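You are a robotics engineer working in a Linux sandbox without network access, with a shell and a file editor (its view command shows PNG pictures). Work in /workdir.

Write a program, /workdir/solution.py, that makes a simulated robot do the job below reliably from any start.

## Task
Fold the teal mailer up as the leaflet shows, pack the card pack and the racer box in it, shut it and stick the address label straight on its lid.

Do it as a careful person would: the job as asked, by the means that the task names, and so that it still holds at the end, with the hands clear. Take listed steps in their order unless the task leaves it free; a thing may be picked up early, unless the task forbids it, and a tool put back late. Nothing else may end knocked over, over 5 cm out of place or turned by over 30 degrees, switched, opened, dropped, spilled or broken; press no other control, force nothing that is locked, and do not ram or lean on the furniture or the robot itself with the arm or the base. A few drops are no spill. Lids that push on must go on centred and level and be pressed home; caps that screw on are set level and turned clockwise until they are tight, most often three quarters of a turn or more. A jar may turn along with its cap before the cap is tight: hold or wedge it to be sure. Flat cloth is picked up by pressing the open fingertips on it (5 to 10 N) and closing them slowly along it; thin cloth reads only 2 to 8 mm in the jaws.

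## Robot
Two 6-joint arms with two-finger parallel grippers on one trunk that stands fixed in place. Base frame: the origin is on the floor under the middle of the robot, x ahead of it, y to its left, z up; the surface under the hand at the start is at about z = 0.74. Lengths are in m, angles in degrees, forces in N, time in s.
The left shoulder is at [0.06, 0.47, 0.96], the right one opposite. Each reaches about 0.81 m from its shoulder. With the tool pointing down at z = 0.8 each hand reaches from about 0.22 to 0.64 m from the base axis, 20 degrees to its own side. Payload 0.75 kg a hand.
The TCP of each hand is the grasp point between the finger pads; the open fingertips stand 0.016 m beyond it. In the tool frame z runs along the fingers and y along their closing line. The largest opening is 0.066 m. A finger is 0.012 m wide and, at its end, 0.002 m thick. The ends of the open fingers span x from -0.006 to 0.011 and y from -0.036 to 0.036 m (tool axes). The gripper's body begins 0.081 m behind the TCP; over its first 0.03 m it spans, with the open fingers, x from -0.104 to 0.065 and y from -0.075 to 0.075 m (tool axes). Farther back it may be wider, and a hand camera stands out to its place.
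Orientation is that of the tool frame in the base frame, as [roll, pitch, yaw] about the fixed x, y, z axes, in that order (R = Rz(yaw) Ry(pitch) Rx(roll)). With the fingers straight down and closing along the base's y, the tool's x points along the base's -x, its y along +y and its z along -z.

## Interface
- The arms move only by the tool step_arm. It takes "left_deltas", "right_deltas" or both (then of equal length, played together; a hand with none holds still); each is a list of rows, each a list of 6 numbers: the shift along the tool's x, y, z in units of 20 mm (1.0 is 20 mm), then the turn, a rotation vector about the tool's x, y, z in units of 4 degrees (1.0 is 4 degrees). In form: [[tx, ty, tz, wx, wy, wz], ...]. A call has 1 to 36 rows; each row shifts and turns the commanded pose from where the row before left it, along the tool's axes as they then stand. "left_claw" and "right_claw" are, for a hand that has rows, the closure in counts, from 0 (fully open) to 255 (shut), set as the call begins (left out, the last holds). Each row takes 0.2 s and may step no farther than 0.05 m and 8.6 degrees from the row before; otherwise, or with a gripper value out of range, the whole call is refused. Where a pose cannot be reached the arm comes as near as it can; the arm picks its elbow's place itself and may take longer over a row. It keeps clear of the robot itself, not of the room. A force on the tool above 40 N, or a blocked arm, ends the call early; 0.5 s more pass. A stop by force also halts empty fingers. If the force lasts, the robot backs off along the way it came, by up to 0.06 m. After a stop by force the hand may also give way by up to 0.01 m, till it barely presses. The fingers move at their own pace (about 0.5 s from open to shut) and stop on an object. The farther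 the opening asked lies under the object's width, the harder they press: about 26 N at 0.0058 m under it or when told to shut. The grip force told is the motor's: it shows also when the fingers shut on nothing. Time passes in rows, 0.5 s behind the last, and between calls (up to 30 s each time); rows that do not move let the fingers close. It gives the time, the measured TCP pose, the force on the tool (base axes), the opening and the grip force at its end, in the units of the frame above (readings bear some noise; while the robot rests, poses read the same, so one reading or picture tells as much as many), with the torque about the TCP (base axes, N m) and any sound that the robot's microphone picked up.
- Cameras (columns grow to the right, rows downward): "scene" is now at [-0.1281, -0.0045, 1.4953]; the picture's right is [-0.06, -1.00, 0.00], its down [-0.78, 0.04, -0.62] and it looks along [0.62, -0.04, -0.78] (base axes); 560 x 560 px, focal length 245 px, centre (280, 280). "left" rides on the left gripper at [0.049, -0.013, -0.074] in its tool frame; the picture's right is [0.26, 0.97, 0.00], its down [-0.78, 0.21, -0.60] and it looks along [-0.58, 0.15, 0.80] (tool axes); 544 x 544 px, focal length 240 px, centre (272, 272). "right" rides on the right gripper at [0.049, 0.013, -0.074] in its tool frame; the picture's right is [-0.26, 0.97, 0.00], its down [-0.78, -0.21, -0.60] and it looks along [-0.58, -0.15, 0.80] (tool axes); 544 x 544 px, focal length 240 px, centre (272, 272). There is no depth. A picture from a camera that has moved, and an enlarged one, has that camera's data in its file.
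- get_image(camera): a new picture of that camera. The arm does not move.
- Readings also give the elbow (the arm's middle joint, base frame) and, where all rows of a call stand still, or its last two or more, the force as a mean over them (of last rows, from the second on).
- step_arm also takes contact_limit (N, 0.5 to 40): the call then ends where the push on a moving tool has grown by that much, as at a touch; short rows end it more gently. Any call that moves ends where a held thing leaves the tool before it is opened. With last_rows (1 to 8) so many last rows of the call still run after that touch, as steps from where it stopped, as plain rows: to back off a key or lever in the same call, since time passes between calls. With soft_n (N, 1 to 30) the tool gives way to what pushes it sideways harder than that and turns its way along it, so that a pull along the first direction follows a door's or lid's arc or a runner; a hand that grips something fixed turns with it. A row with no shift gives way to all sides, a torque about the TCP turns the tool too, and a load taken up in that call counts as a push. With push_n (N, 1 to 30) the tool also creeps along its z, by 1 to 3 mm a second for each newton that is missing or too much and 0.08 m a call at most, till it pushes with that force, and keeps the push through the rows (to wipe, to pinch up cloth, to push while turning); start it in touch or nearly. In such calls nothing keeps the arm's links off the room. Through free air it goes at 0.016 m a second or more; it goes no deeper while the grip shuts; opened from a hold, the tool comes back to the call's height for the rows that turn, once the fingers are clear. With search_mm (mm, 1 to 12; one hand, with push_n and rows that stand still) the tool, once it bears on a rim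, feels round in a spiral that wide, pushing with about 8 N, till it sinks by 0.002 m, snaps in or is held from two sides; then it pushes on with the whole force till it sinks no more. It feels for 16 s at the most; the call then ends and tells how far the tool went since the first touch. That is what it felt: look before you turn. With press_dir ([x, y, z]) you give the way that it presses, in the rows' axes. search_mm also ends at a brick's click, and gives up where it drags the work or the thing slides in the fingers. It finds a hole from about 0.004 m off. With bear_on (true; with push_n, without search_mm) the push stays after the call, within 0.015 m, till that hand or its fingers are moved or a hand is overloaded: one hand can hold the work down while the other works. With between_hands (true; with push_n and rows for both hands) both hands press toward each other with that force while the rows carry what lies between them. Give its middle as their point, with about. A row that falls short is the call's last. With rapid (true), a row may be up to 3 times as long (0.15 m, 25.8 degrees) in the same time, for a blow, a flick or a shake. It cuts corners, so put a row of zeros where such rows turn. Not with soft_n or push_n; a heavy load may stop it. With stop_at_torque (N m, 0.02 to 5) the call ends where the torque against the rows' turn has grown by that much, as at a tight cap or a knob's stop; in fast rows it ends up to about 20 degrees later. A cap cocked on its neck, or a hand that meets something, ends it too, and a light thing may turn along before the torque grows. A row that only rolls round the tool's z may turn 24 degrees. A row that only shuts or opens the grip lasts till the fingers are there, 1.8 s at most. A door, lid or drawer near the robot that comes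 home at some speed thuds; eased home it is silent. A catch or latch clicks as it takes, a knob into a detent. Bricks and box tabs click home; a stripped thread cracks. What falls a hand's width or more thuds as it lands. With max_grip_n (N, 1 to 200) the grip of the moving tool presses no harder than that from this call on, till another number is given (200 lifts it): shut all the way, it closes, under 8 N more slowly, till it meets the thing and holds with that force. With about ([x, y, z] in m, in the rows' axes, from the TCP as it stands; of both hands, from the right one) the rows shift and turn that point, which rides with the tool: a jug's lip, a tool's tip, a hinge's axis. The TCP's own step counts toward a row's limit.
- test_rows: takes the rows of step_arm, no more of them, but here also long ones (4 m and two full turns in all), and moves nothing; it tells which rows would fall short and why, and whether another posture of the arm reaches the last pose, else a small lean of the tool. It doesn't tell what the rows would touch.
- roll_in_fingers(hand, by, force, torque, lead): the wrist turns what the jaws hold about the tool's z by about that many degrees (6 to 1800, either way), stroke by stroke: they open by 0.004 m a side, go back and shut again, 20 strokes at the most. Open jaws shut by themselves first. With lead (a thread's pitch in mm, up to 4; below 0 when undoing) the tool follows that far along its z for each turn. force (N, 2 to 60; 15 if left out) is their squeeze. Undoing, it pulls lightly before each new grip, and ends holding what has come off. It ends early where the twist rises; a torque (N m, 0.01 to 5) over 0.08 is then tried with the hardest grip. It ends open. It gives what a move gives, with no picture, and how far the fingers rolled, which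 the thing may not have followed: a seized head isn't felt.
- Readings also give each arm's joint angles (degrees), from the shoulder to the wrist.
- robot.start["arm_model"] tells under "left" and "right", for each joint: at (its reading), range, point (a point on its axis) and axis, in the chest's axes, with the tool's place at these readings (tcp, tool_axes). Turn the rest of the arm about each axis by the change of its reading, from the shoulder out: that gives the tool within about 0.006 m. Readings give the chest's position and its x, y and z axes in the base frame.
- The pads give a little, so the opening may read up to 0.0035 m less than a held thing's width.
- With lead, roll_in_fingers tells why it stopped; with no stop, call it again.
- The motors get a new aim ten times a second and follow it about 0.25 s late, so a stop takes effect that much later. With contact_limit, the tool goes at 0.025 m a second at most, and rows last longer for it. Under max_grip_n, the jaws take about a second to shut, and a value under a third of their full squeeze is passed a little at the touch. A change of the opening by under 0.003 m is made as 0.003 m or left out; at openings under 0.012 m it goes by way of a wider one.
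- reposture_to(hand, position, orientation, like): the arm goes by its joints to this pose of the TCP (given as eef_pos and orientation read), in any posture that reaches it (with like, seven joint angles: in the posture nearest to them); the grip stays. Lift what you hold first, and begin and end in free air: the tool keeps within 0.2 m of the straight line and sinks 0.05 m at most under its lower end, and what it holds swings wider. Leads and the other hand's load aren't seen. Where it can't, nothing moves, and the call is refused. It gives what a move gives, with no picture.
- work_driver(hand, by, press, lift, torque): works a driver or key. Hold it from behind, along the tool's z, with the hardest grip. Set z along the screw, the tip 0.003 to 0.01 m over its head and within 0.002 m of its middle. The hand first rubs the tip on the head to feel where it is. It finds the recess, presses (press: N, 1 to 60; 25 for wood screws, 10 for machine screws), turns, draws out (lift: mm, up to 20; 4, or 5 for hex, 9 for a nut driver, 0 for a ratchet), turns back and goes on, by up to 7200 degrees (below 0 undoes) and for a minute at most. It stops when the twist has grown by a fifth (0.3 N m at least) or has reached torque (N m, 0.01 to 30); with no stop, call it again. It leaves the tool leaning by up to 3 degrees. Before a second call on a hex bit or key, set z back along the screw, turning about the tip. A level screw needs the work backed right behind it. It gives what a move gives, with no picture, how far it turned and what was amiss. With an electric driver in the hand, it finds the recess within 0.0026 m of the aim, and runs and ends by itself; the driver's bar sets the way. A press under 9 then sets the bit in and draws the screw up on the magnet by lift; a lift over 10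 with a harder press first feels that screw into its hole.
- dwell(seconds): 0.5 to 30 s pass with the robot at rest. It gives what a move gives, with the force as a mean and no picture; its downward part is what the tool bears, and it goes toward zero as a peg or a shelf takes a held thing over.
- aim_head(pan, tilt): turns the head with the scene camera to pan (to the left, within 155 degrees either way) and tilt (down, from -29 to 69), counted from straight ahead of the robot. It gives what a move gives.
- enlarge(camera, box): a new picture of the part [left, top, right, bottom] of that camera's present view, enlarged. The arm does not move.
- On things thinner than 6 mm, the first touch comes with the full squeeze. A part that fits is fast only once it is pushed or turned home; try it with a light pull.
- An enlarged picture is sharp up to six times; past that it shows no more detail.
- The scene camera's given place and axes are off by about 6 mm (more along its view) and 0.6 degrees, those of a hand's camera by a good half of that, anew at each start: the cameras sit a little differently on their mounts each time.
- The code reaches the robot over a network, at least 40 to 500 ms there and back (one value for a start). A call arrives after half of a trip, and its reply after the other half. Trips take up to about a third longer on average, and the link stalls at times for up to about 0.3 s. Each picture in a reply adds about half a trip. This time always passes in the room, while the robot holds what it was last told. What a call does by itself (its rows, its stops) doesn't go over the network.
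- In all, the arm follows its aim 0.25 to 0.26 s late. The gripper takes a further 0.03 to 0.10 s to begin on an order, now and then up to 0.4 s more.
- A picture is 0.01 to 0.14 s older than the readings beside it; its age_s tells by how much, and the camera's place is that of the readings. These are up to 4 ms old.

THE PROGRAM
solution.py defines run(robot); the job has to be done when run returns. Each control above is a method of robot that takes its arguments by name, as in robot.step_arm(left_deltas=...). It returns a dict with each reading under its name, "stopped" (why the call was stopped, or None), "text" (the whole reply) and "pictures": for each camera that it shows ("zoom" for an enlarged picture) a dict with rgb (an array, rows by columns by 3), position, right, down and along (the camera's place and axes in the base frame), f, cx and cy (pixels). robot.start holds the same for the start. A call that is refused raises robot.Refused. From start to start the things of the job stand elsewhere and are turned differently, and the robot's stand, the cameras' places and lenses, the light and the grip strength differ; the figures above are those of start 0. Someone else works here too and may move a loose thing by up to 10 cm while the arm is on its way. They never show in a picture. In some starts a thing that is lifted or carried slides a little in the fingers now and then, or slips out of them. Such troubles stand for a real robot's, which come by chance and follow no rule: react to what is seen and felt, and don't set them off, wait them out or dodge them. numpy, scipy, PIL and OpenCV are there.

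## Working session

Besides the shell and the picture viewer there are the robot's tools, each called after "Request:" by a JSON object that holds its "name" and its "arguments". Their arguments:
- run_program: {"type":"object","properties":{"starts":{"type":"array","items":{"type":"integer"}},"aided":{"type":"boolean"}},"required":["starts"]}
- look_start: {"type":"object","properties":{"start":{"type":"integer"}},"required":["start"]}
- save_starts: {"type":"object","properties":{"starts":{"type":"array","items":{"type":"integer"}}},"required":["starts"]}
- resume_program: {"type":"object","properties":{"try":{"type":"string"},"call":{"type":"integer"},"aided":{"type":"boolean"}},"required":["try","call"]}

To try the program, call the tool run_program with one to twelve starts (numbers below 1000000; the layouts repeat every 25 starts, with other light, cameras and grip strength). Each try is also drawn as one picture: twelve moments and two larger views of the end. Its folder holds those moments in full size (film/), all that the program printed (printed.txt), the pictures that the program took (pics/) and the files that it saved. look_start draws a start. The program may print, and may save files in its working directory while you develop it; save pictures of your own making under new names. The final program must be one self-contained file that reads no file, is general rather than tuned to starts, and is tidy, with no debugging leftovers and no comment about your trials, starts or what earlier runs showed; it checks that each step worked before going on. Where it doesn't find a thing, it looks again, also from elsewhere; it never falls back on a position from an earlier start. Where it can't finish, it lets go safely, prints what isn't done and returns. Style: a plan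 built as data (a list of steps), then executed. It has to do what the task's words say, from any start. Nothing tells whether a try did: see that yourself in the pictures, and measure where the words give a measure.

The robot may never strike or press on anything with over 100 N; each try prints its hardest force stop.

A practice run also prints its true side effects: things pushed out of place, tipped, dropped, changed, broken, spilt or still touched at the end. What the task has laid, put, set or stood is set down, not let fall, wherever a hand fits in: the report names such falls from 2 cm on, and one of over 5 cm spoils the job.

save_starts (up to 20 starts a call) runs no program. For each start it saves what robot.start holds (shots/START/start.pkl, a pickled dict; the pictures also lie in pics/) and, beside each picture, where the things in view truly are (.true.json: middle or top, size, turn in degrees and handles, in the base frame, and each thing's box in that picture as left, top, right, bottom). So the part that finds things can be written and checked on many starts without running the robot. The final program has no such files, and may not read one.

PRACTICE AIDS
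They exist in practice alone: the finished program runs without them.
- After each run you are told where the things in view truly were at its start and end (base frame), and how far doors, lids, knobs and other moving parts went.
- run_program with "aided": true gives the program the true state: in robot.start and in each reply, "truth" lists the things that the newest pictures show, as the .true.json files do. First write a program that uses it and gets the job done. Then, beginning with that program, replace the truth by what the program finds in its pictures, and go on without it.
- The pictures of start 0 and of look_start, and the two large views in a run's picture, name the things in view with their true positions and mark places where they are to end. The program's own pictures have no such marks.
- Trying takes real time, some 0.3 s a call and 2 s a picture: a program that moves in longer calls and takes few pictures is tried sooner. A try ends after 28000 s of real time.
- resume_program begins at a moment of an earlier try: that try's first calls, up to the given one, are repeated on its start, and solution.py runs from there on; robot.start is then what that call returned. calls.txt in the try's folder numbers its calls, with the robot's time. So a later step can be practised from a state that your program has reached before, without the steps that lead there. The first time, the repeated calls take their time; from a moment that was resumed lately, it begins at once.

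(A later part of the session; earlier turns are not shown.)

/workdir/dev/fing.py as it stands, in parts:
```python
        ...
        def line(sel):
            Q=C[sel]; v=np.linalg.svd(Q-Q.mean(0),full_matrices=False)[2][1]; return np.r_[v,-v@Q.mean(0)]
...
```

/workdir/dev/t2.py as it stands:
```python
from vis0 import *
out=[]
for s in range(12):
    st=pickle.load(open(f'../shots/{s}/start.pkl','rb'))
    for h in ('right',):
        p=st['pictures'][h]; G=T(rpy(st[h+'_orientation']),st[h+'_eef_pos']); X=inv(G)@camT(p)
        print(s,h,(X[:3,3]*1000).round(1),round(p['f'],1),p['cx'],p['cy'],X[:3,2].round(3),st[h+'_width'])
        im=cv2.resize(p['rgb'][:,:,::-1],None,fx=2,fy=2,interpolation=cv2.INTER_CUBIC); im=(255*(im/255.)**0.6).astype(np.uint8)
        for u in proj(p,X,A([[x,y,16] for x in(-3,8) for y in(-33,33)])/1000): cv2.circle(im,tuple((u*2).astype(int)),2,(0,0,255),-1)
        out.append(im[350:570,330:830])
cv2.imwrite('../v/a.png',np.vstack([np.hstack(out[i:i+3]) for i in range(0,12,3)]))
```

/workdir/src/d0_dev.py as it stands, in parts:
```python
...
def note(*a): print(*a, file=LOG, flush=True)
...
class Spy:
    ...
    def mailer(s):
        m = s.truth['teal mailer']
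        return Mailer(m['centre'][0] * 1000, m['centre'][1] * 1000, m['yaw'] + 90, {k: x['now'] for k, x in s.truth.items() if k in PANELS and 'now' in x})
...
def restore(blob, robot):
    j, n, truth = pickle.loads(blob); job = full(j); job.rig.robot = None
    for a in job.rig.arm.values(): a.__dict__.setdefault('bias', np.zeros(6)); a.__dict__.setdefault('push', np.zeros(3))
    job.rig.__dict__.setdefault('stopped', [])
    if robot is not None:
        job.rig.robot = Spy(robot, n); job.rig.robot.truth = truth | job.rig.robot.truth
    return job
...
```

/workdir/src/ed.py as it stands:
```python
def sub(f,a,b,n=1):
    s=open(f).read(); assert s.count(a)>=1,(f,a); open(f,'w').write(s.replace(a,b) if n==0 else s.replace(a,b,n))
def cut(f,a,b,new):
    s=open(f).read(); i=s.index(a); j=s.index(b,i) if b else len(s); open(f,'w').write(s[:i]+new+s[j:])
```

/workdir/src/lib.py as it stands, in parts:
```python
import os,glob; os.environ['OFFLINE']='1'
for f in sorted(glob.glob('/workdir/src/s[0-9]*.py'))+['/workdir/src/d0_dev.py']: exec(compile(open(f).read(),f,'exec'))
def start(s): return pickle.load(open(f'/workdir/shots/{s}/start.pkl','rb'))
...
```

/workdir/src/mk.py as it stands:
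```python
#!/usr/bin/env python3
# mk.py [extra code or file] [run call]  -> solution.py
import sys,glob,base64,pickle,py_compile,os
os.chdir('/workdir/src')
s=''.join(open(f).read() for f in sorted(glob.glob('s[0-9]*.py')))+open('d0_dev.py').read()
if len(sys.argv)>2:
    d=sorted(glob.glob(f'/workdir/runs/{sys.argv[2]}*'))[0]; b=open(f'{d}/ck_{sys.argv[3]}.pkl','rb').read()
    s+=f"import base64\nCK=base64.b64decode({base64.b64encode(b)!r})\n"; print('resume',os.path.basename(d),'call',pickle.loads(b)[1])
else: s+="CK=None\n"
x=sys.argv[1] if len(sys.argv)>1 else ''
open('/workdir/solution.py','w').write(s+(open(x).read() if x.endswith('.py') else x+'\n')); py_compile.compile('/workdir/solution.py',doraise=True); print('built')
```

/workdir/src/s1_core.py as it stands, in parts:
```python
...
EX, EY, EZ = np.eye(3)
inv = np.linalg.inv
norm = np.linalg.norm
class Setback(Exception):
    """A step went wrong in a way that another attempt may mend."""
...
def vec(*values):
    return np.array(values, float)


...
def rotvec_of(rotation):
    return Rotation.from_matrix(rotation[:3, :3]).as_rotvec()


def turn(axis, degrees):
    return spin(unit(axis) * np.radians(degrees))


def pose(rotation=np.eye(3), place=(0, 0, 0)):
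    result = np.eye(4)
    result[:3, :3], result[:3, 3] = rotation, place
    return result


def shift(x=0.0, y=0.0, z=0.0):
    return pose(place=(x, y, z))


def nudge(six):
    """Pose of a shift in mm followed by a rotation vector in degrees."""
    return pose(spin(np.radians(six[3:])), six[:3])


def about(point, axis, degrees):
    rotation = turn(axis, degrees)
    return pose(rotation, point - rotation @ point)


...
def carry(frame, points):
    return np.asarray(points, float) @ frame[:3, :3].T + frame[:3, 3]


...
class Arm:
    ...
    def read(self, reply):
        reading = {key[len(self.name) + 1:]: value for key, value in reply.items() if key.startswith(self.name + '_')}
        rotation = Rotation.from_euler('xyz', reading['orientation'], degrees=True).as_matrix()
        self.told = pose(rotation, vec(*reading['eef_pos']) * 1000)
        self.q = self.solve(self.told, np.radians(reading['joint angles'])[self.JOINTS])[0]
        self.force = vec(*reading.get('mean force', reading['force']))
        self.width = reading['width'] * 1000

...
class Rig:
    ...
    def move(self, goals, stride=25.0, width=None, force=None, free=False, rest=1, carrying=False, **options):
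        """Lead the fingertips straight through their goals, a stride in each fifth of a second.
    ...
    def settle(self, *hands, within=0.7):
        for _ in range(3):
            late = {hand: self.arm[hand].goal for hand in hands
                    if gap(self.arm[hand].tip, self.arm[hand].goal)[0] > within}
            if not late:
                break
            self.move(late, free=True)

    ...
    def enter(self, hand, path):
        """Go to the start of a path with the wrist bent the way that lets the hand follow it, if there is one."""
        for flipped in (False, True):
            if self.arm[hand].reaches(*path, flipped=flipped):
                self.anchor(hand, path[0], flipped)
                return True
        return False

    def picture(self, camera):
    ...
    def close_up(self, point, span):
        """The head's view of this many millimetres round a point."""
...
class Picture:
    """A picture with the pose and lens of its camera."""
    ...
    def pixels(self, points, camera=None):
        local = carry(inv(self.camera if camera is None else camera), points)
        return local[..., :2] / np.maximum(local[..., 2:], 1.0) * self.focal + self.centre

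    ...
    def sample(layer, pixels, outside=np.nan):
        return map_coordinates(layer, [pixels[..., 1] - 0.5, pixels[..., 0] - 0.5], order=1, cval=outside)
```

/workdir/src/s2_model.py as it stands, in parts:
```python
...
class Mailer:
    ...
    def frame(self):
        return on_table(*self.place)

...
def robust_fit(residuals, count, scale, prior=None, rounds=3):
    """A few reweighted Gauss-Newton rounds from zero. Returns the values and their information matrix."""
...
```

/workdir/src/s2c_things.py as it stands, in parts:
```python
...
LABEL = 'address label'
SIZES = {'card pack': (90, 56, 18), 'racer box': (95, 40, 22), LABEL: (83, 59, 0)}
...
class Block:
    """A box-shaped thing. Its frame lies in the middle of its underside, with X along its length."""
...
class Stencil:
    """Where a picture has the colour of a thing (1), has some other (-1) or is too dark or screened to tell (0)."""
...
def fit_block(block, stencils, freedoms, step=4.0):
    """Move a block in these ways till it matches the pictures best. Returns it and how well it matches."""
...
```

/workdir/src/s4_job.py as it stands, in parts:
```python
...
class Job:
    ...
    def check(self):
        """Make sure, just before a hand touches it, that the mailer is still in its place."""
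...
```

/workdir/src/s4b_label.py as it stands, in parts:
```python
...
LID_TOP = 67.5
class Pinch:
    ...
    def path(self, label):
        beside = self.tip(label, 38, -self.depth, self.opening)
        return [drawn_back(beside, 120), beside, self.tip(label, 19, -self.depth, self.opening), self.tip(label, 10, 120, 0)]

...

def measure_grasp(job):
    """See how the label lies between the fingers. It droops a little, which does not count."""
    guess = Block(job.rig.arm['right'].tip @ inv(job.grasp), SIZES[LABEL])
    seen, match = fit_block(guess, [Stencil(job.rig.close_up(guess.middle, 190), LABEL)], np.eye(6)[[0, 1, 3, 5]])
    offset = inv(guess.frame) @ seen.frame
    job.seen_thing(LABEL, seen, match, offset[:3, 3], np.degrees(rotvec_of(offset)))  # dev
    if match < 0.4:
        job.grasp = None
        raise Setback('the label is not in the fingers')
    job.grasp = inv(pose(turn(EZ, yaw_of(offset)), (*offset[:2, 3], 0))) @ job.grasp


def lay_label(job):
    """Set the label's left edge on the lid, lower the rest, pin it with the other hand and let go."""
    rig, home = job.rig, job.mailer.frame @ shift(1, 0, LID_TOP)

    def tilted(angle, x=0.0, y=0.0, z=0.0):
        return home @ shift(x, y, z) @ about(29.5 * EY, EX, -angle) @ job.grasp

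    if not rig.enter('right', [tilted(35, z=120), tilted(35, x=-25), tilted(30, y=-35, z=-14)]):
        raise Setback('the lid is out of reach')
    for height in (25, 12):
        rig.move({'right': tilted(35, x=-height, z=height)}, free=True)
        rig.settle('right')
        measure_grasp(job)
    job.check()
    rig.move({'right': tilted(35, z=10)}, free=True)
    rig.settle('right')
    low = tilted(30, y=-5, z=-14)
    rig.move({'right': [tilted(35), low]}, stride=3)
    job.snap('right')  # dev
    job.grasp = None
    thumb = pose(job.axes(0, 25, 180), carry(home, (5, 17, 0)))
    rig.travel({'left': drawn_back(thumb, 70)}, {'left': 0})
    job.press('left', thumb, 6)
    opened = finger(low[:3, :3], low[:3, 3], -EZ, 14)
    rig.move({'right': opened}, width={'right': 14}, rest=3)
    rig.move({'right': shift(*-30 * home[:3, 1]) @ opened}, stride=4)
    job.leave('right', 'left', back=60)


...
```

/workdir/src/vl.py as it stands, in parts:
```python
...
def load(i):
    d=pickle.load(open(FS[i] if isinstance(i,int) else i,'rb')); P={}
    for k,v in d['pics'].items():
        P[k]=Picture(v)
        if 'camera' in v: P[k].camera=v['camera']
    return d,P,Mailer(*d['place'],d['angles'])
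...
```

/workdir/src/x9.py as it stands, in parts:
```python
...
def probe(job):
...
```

```bash
cd /workdir/src; cat >> lib.py <<'EOF'
def run_pics(run):
    d=sorted(glob.glob(f'/workdir/runs/{run}*'))[0]
    calls=[l.split() for l in open(d+'/calls.txt') if l.split() and l.split()[0].isdigit()]
    pc=[int(c[0]) for c in calls if c[3] in('enlarge','get_image')]
    fs=[f for f in sorted(glob.glob(d+'/pics/*.png'),key=lambda f:int(os.path.basename(f).split('_')[0])) if not os.path.basename(f).startswith('000')]
    return d,dict(zip(pc[::-1],fs[::-1]))
def load_pic(f,camera=None):
    j=json.load(open(f[:-4]+'.json')); j['rgb']=cv2.imread(f)[:,:,::-1]; p=Picture(j)
    if camera is not None: p.camera=camera
    return p
def load_ck(d,n): return restore(open(f'{d}/ck_{n}.pkl','rb').read(),None)
EOF
cat > /tmp/t.py <<'EOF'
import sys; sys.path.insert(0,'/workdir/src')
from lib import *
d,m=run_pics('082'); job=load_ck(d,937)
def edges(picture, block, reach):
    """white edge points"""
    half=block.size[:2]/2; pts=[]; 
    for ax in (0,1):
        for sg in (1,-1):
            for t in np.linspace(-0.92,0.92,24):
                p=np.zeros(3); p[ax]=sg*half[ax]; p[1-ax]=t*half[1-ax]; o=np.zeros(3); o[ax]=sg; a=np.zeros(3); a[1-ax]=1
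                pts.append(np.r_[p,o,a])
    pts=np.array(pts); px=picture.pixels(carry(block.frame,pts[:,:3])); tg=picture.pixels(carry(block.frame,pts[:,:3]+pts[:,6:]))-px
    n=np.c_[tg[:,1],-tg[:,0]]; n/=norm(n,axis=1)[:,None]; n*=np.sign((n*(picture.pixels(carry(block.frame,pts[:,:3]+pts[:,3:6]))-px)).sum(1))[:,None]
    st=np.arange(-reach,reach+.1,.25); line=px[:,None]+n[:,None]*st[:,None]
    v=Picture.sample(picture.rgb.min(2),line); white=np.percentile(v,90)
    hi=v>0.8*white; last=len(st)-1-np.argmax(hi[:,::-1],1); ok=hi.any(1)&(last<len(st)-14)&(last>6)
    off=np.zeros(len(px))
    for i in np.flatnonzero(ok):
        w=v[i,last[i]-6:last[i]+14]; s=np.clip((w-w[-1])/(w.max()-w[-1]),0,1); s[:w.argmax()]=1; off[i]=st[last[i]-6]+(s.sum()-.5)*.25
        ok[i]=picture.light[int(line[i,last[i]+13,1]),int(line[i,last[i]+13,0])]>75
    return pts[ok,:3],(px+n*off[:,None])[ok],n[ok]
def twist(R):
    q=Rotation.from_matrix(R).as_quat(); return np.degrees(2*np.arctan2(q[2],q[3]))
for call,(x,y,z,t) in {942:(363,23,850,26),947:(383,22,836,26),953:(394,17,815,15),967:(394,14,808,0)}.items():
    p=load_pic(m[call],job.rig.view.camera); b=Block(pose(turn(EX,-t),(x,y,z)),SIZES[LABEL])
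    for reach in (25,12,8):
        loc,seen,n=edges(p,b,reach)
        f=lambda x:((p.pixels(carry(b.frame@nudge(x),loc))-seen)*n).sum(1)
        x,_=robust_fit(f,6,reach/10,[20,20,20,20,20,20],6); r=f(x); b=Block(b.frame@nudge(x),b.size)
    print(call,len(loc),np.median(abs(r)).round(2),abs(r).max().round(1),b.frame[:3,3].round(1),'euler xyz',Rotation.from_matrix(b.frame[:3,:3]).as_euler('xyz',degrees=True).round(1),'twist',round(twist(b.frame[:3,:3]),1))
    print(r.round(1)[::3])
EOF
OMP_NUM_THREADS=1 python3 /tmp/t.py
```

```text
942 57 0.25 2.8 [360.3  22.7 856.1] euler xyz [-25.    8.6   2.5] twist 4.4
[ 0.3  0.2 -0.1 -0.   0.   0.   0.1  0.3  0.2 -0.   2.2  0.9 -0.3 -0.8 -0.6 -0.5  0.4  0.9  0.1]
947 54 0.25 2.7 [378.6  21.4 841.9] euler xyz [-25.8   6.7   0.2] twist 1.8
[ 0.3 -0.1 -0.  -0.2 -0.2 -0.2 -0.1  0.3  0.1  2.7  1.6 -0.1 -0.9 -0.4 -0.4  0.1  0.7 -0.1]
953 54 0.2 1.3 [392.9  17.4 816.8] euler xyz [-13.1  -0.7   4. ] twist 3.9
[-0.3  0.  -0.2 -0.1  0.4  0.6  0.3 -0.5 -1.3  0.3 -0.4  0.   0.6  0.2  0.  -0.1 -0.2 -0.4]
967 96 0.09 0.4 [392.2  13.6 809.6] euler xyz [-0.  -2.7  4.9] twist 4.9
[ 0.1 -0.  -0.2  0.   0.1  0.1 -0.1 -0.1 -0.   0.4  0.1  0.   0.  -0.1  0.1 -0.2 -0.1 -0.2  0.1 -0.2  0.1 -0.1  0.2 -0.1  0.2 -0.1  0.1 -0.2  0.  -0.  -0.   0.1]
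```

```bash
cd /workdir/src; cat > /tmp/x.py <<'EOF'
@guarded
def run(job):
    rig, home = job.rig, job.mailer.frame @ shift(1, 0, LID_TOP)
    def tilted(angle, x=0.0, y=0.0, z=0.0):
        return home @ shift(x, y, z) @ about(29.5 * EY, EX, -angle) @ job.grasp
    note(rig.enter('right', [tilted(35, z=120), tilted(35, x=-25), tilted(30, y=-35, z=-14)]))
    out=[]
    for t,x,z in ((35,0,100),(20,0,100),(10,0,100),(0,0,100),(-10,0,100),(0,-40,100),(10,0,60),(35,-12,12)):
        try:
            rig.move({'right': tilted(t, x=x, y=-15*(z>20), z=z)}, free=True); rig.settle('right')
        except Setback as e: note(e); continue
        g=rig.arm['right'].tip @ inv(job.grasp); p=rig.close_up(g[:3,3],190); L=rig.robot.now.get(LABEL,{})
        note(t,x,z,rig.robot.n,g[:3,3].round(1),np.degrees(rig.arm['right'].q).round(),[L.get(k) for k in ('centre','yaw','tilt')]); out.append((rig.robot.n,t,g,p.camera,L))
    pickle.dump(out,open('probe.pkl','wb'))
EOF
python3 mk.py /tmp/x.py 082 937
```

```text
resume 082_start13 call 937
built
```

Request:
{"name": "resume_program", "arguments": {"try": "082_start13", "call": 937, "aided": true}}

```text
start 13: the program ran to its end; ended at 1767 s after 34 calls; force stops 0; side effects: order label is still touched; picture: runs/083_start13/film.png
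truly, at the start (base frame, m): teal mailer middle [0.348, 0.0, 0.741], turned -90.0 degrees; card pack middle [0.345, 0.323, 0.758], turned -6.0 degrees; teal mailer inside top [0.352, 0.0, 0.743], turned -90.0 degrees; racer box middle [0.365, 0.452, 0.76], turned -13.0 degrees; address label middle [0.278, -0.348, 0.815], turned -99.0 degrees; teal mailer right outer wall middle [0.347, -0.126, 0.741], turned to -0.0 degrees (shut 90.0, open 0.0); teal mailer left inner wall middle [0.348, 0.197, 0.741], turned to 0.0 degrees (shut 90.0, open 0.0); teal mailer right wall top middle [0.347, -0.162, 0.741], turned to 0.0 degrees (shut 90.0, open 0.0); teal mailer right front ear middle [0.26, -0.115, 0.741], turned to -0.0 degrees (shut 90.0, open 0.0); teal mailer left wall top middle [0.348, 0.162, 0.741], turned to 0.0 degrees (shut 90.0, open 0.0); teal mailer right back ear middle [0.435, -0.115, 0.741], turned to 0.0 degrees (shut 90.0, open 0.0); teal mailer right inner wall middle [0.347, -0.197, 0.741], turned to 0.0 degrees (shut 90.0, open 0.0); teal mailer left outer wall middle [0.348, 0.126, 0.741], turned to -0.0 degrees (shut 90.0, open 0.0); teal mailer front wall middle [0.259, 0.0, 0.741], turned to 0.0 degrees (shut 90.0, open 0.0); teal mailer back wall middle [0.437, 0.0, 0.741], turned to -0.0 degrees (shut 90.0, open 0.0); teal mailer left back ear middle [0.436, 0.115, 0.741], turned to 0.0 degrees (shut 90.0, open 0.0)
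truly, at the end (base frame, m): teal mailer middle [0.396, 0.016, 0.741], turned -90.0 degrees; card pack middle [0.397, -0.008, 0.752], turned -90.0 degrees; teal mailer inside top [0.4, 0.016, 0.743], turned -90.0 degrees; racer box middle [0.397, 0.051, 0.754], turned 180.0 degrees; address label middle [0.383, 0.02, 0.833], turned -81.0 degrees; teal mailer lid middle [0.396, 0.016, 0.804], turned to 91.5 degrees (shut 90.0, open 0.0); teal mailer front wall middle [0.339, 0.017, 0.774], turned to 89.4 degrees (shut 90.0, open 0.0); teal mailer tuck flap middle [0.342, 0.017, 0.773], turned to 88.1 degrees (shut 90.0, open 0.0); teal mailer right wall top middle [0.395, -0.074, 0.807], turned to 88.0 degrees (shut 90.0, open 0.0); teal mailer right lid wing middle [0.397, -0.066, 0.78], turned to 89.1 degrees (shut 90.0, open 0.0); teal mailer right front ear middle [0.364, -0.074, 0.773], turned to 89.5 degrees (shut 90.0, open 0.0); teal mailer right inner wall middle [0.395, -0.07, 0.775], turned to 91.3 degrees (shut 90.0, open 0.0); teal mailer right outer wall middle [0.395, -0.077, 0.774], turned to 89.6 degrees (shut 90.0, open 0.0); teal mailer left wall top middle [0.396, 0.107, 0.807], turned to 83.1 degrees (shut 90.0, open 0.0); teal mailer back wall middle [0.452, 0.016, 0.774], turned to 90.9 degrees (shut 90.0, open 0.0); teal mailer right back ear middle [0.426, -0.074, 0.772], turned to 89.5 degrees (shut 90.0, open 0.0)
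truly, parts that move: teal mailer right outer wall turns from 90 (shut) to 0 (open) degrees: -0 at the start, -0 to 90.4 on the way, 89.6 at the end; teal mailer left inner wall turns from 90 (shut) to 0 (open) degrees: 0 at the start, 0 to 98 on the way, 96.2 at the end; teal mailer right wall top turns from 90 (shut) to 0 (open) degrees: 0 at the start, 0 to 88 on the way, 88 at the end; teal mailer right front ear turns from 90 (shut) to 0 (open) degrees: -0 at the start, -0 to 89.5 on the way, 89.5 at the end; teal mailer left wall top turns from 90 (shut) to 0 (open) degrees: 0 at the start, 0 to 83.2 on the way, 83.1 at the end; teal mailer right back ear turns from 90 (shut) to 0 (open) degrees: 0 at the start, 0 to 90.1 on the way, 89.5 at the end; teal mailer right inner wall turns from 90 (shut) to 0 (open) degrees: 0 at the start, 0 to 98.5 on the way, 91.3 at the end; teal mailer left outer wall turns from 90 (shut) to 0 (open) degrees: -0 at the start, -0 to 89.8 on the way, 89.6 at the end
```

```bash
cd /workdir/src; cat ../runs/083*/log.txt | cut -c1-200; python3 - <<'EOF'
s=open('/tmp/t.py').read()
s=s[:s.index('for call,(x,y')].replace("d,m=run_pics('082'); job=load_ck(d,937)","d,m=run_pics('083')")+'''
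for call,t,g,cam,L in pickle.load(open(d+'/probe.pkl','rb')):
    p=load_pic(m[call],cam); b0=Block(g,SIZES[LABEL]); st=Stencil(p,LABEL)
    b,mt=fit_block(b0,[st],np.eye(6)[[0,1,3,5]]); o=inv(g)@b.frame; print(t,'area',o[:3,3].round(1),np.degrees(rotvec_of(o)).round(1),round(twist(o[:3,:3]),1),round(mt,2),end=' | ')
    b6,mt=fit_block(b,[st],np.eye(6)[[0,1,3,4,5]]); o=inv(g)@b6.frame; print('area5',o[:3,3].round(1),np.degrees(rotvec_of(o)).round(1),round(twist(o[:3,:3]),1),end=' | ')
    for reach in (16,10,8):
        loc,seen,n=edges(p,b,reach)
        f=lambda x:((p.pixels(carry(b.frame@nudge(x),loc))-seen)*n).sum(1)
        x,_=robust_fit(f,6,reach/10,[20,20,2,20,20,20],6); r=f(x); b=Block(b.frame@nudge(x),b.size)
    o=inv(g)@b.frame; print('edge',len(loc),np.median(abs(r)).round(2),o[:3,3].round(1),np.degrees(rotvec_of(o)).round(1),'twist',round(twist(o[:3,:3]),1))
'''
open('/tmp/t2.py','w').write(s)
EOF
OMP_NUM_THREADS=1 python3 /tmp/t2.py; python3 pv.py 083 4 320 $(grep enlarge ../runs/083*/calls.txt | tail -8 | cut -d' ' -f1)
```

```text
True
35 0 100 943 [393.3   6.7 923.9] [ 47.  20. 105.  75.  28. -14.] [[0.396, 0.006, 0.923], -83.0, 27]
20 0 100 948 [393.5   3.6 918.7] [ 44.  24. 112. 113.  41. -51.] [[0.396, 0.002, 0.916], -83.0, 19]
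10 0 100 951 [392.8   2.3 912.2] [ 43.  29. 115. 125.  54. -63.] [[0.395, 0.001, 0.908], -83.0, 12]
0 0 100 954 [392.7   2.  907.4] [ 42.  36. 115. 132.  68. -70.] [[0.395, 0.002, 0.903], -83.0, 8]
-10 0 100 959 [392.1   3.1 901.3] [ 42.  44. 112. 136.  81. -73.] [[0.394, 0.003, 0.898], -83.0, 12]
0 -40 100 964 [354.2   1.4 907. ] [ 46.  33. 121. 138.  70. -74.] [[0.356, 0.001, 0.903], -84.0, 8]
10 0 60 969 [392.3   2.9 872.4] [ 43.  35. 114. 128.  58. -69.] [[0.394, 0.002, 0.868], -83.0, 13]
35 -12 12 971 [381.2  22.2 836.5] [ 50.  31. 107. 103.  27. -43.] [[0.383, 0.019, 0.833], -81.0, 36]
35 area [-4.5  0.8  0. ] [10.6 -0.   3.8] 3.8 0.73 | area5 [-2.7  0.9  0. ] [10.   5.2  6.4] 6.4 | edge 79 0.21 [-5.4 -0.8  2.4] [9.2 5.6 6.5] twist 6.5
20 area [-4.4  0.3  0. ] [ 2.8 -0.   5.4] 5.4 0.72 | area5 [-4.1  0.3 -0. ] [3.  5.4 6.8] 6.8 | edge 78 0.16 [-4.3  0.2  0.1] [2.7 5.5 6.7] twist 6.8
10 area [-4.4  0.6  0. ] [0.1 0.  6.5] 6.5 0.71 | area5 [-4.5  0.5 -0. ] [1.2 5.6 6.9] 6.9 | edge 78 0.14 [-4.4  0.6 -0.3] [1.6 5.6 6.9] twist 6.9
0 area [-2.4  1.2  0. ] [-1.3 -0.   7.8] 7.8 0.71 | area5 [-4.8  0.8  0. ] [1.6 5.9 7. ] 7.0 | edge 78 0.13 [-5.6  0.8  0.9] [1.4 6.  7.2] twist 7.3
-10 area [-5.5  0.9  0. ] [-0.1  0.   8.9] 8.9 0.7 | area5 [-4.1  1.2 -0. ] [-1.6  4.7  7.8] 7.8 | edge 80 0.17 [-7.3  1.4  2.9] [0.7 5.8 7.6] twist 7.6
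0 area [-4.5  0.8  0. ] [ 0.8 -0.   7.6] 7.6 0.73 | area5 [-4.4  0.8  0. ] [-0.2  5.7  7.3] 7.3 | edge 76 0.16 [-5.2  0.8  0.8] [0.5 5.8 7.2] twist 7.2
10 area [-4.4  0.4  0. ] [-0.9 -0.   6.5] 6.5 0.73 | area5 [-4.7  0.3  0. ] [0.  5.4 7.1] 7.1 | edge 74 0.13 [-5.2  0.2  0.4] [0.1 5.5 7.2] twist 7.2
35 area [-3.5 -0.5  0. ] [-1.1 -0.   2.6] 2.6 0.66 | area5 [-5.7 -0.5 -0. ] [-1.   4.5  5.4] 5.4 | edge 56 0.27 [-9.4 -3.8  4.1] [-0.9  5.1  6.4] twist 6.4
296 8
```

View /workdir/v/a.png

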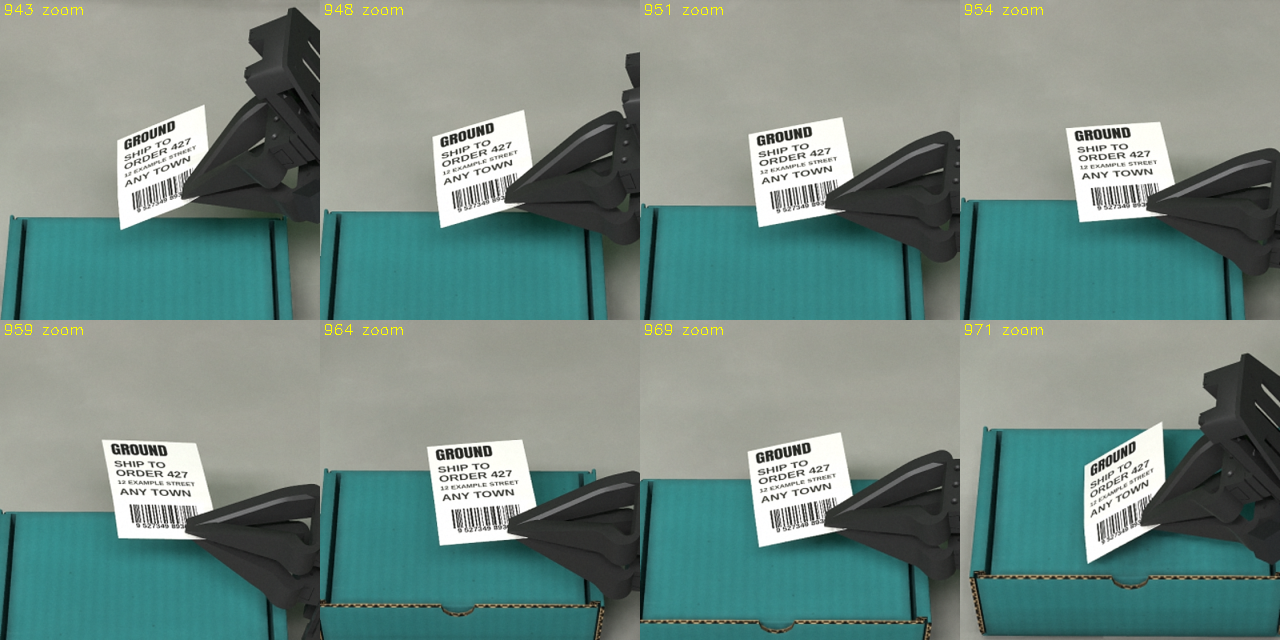

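```bash
cd /workdir/src; cat > /tmp/e.py <<'EOF'
from ed import *
f='s4b_label.py'
cut(f,"def measure_grasp(job):","def lay_label",'''def measure_grasp(job):
    """See how the label lies between the fingers. Returns whether that is much as it was thought to."""
    guess = Block(job.rig.arm['right'].tip @ inv(job.grasp), SIZES[LABEL])
    stencil = Stencil(job.rig.close_up(guess.middle, 190), LABEL)
    seen = fit_block(guess, [stencil], np.eye(6)[[0, 1, 3, 5]])[0]
    seen, match = fit_block(seen, [stencil], np.eye(6)[[0, 1, 3, 4, 5]])
    offset = inv(guess.frame) @ seen.frame
    job.seen_thing(LABEL, seen, match, offset[:3, 3], np.degrees(rotvec_of(offset)))  # dev
    if match < 0.4:
        job.grasp = None
        raise Setback('the label is not in the fingers')
    _, pitch, yaw = np.degrees(rotvec_of(offset))
    job.grasp = inv(nudge(vec(*offset[:2, 3], 0, 0, np.clip(pitch, -8, 8), yaw))) @ job.grasp
    return norm(offset[:2, 3]) < 3 and abs(yaw) < 1


''')
cut(f,"    if not rig.enter('right', [tilted(35, z=120)","    rig.move({'right': tilted(35, z=10)}","""    if not rig.enter('right', [tilted(35, z=120), tilted(20, y=-15, z=70), tilted(35), tilted(30, y=-35, z=-14)]):
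        raise Setback('the lid is out of reach')
    for _ in range(4):
        rig.move({'right': tilted(20, y=-15, z=70)}, free=True)
        rig.settle('right')
        if measure_grasp(job):
            break
    job.check()
""")
EOF
PYTHONPATH=. python3 /tmp/e.py; python3 mk.py "SNAP[0]=True; MOST[0]=4"
```

```text
built
```

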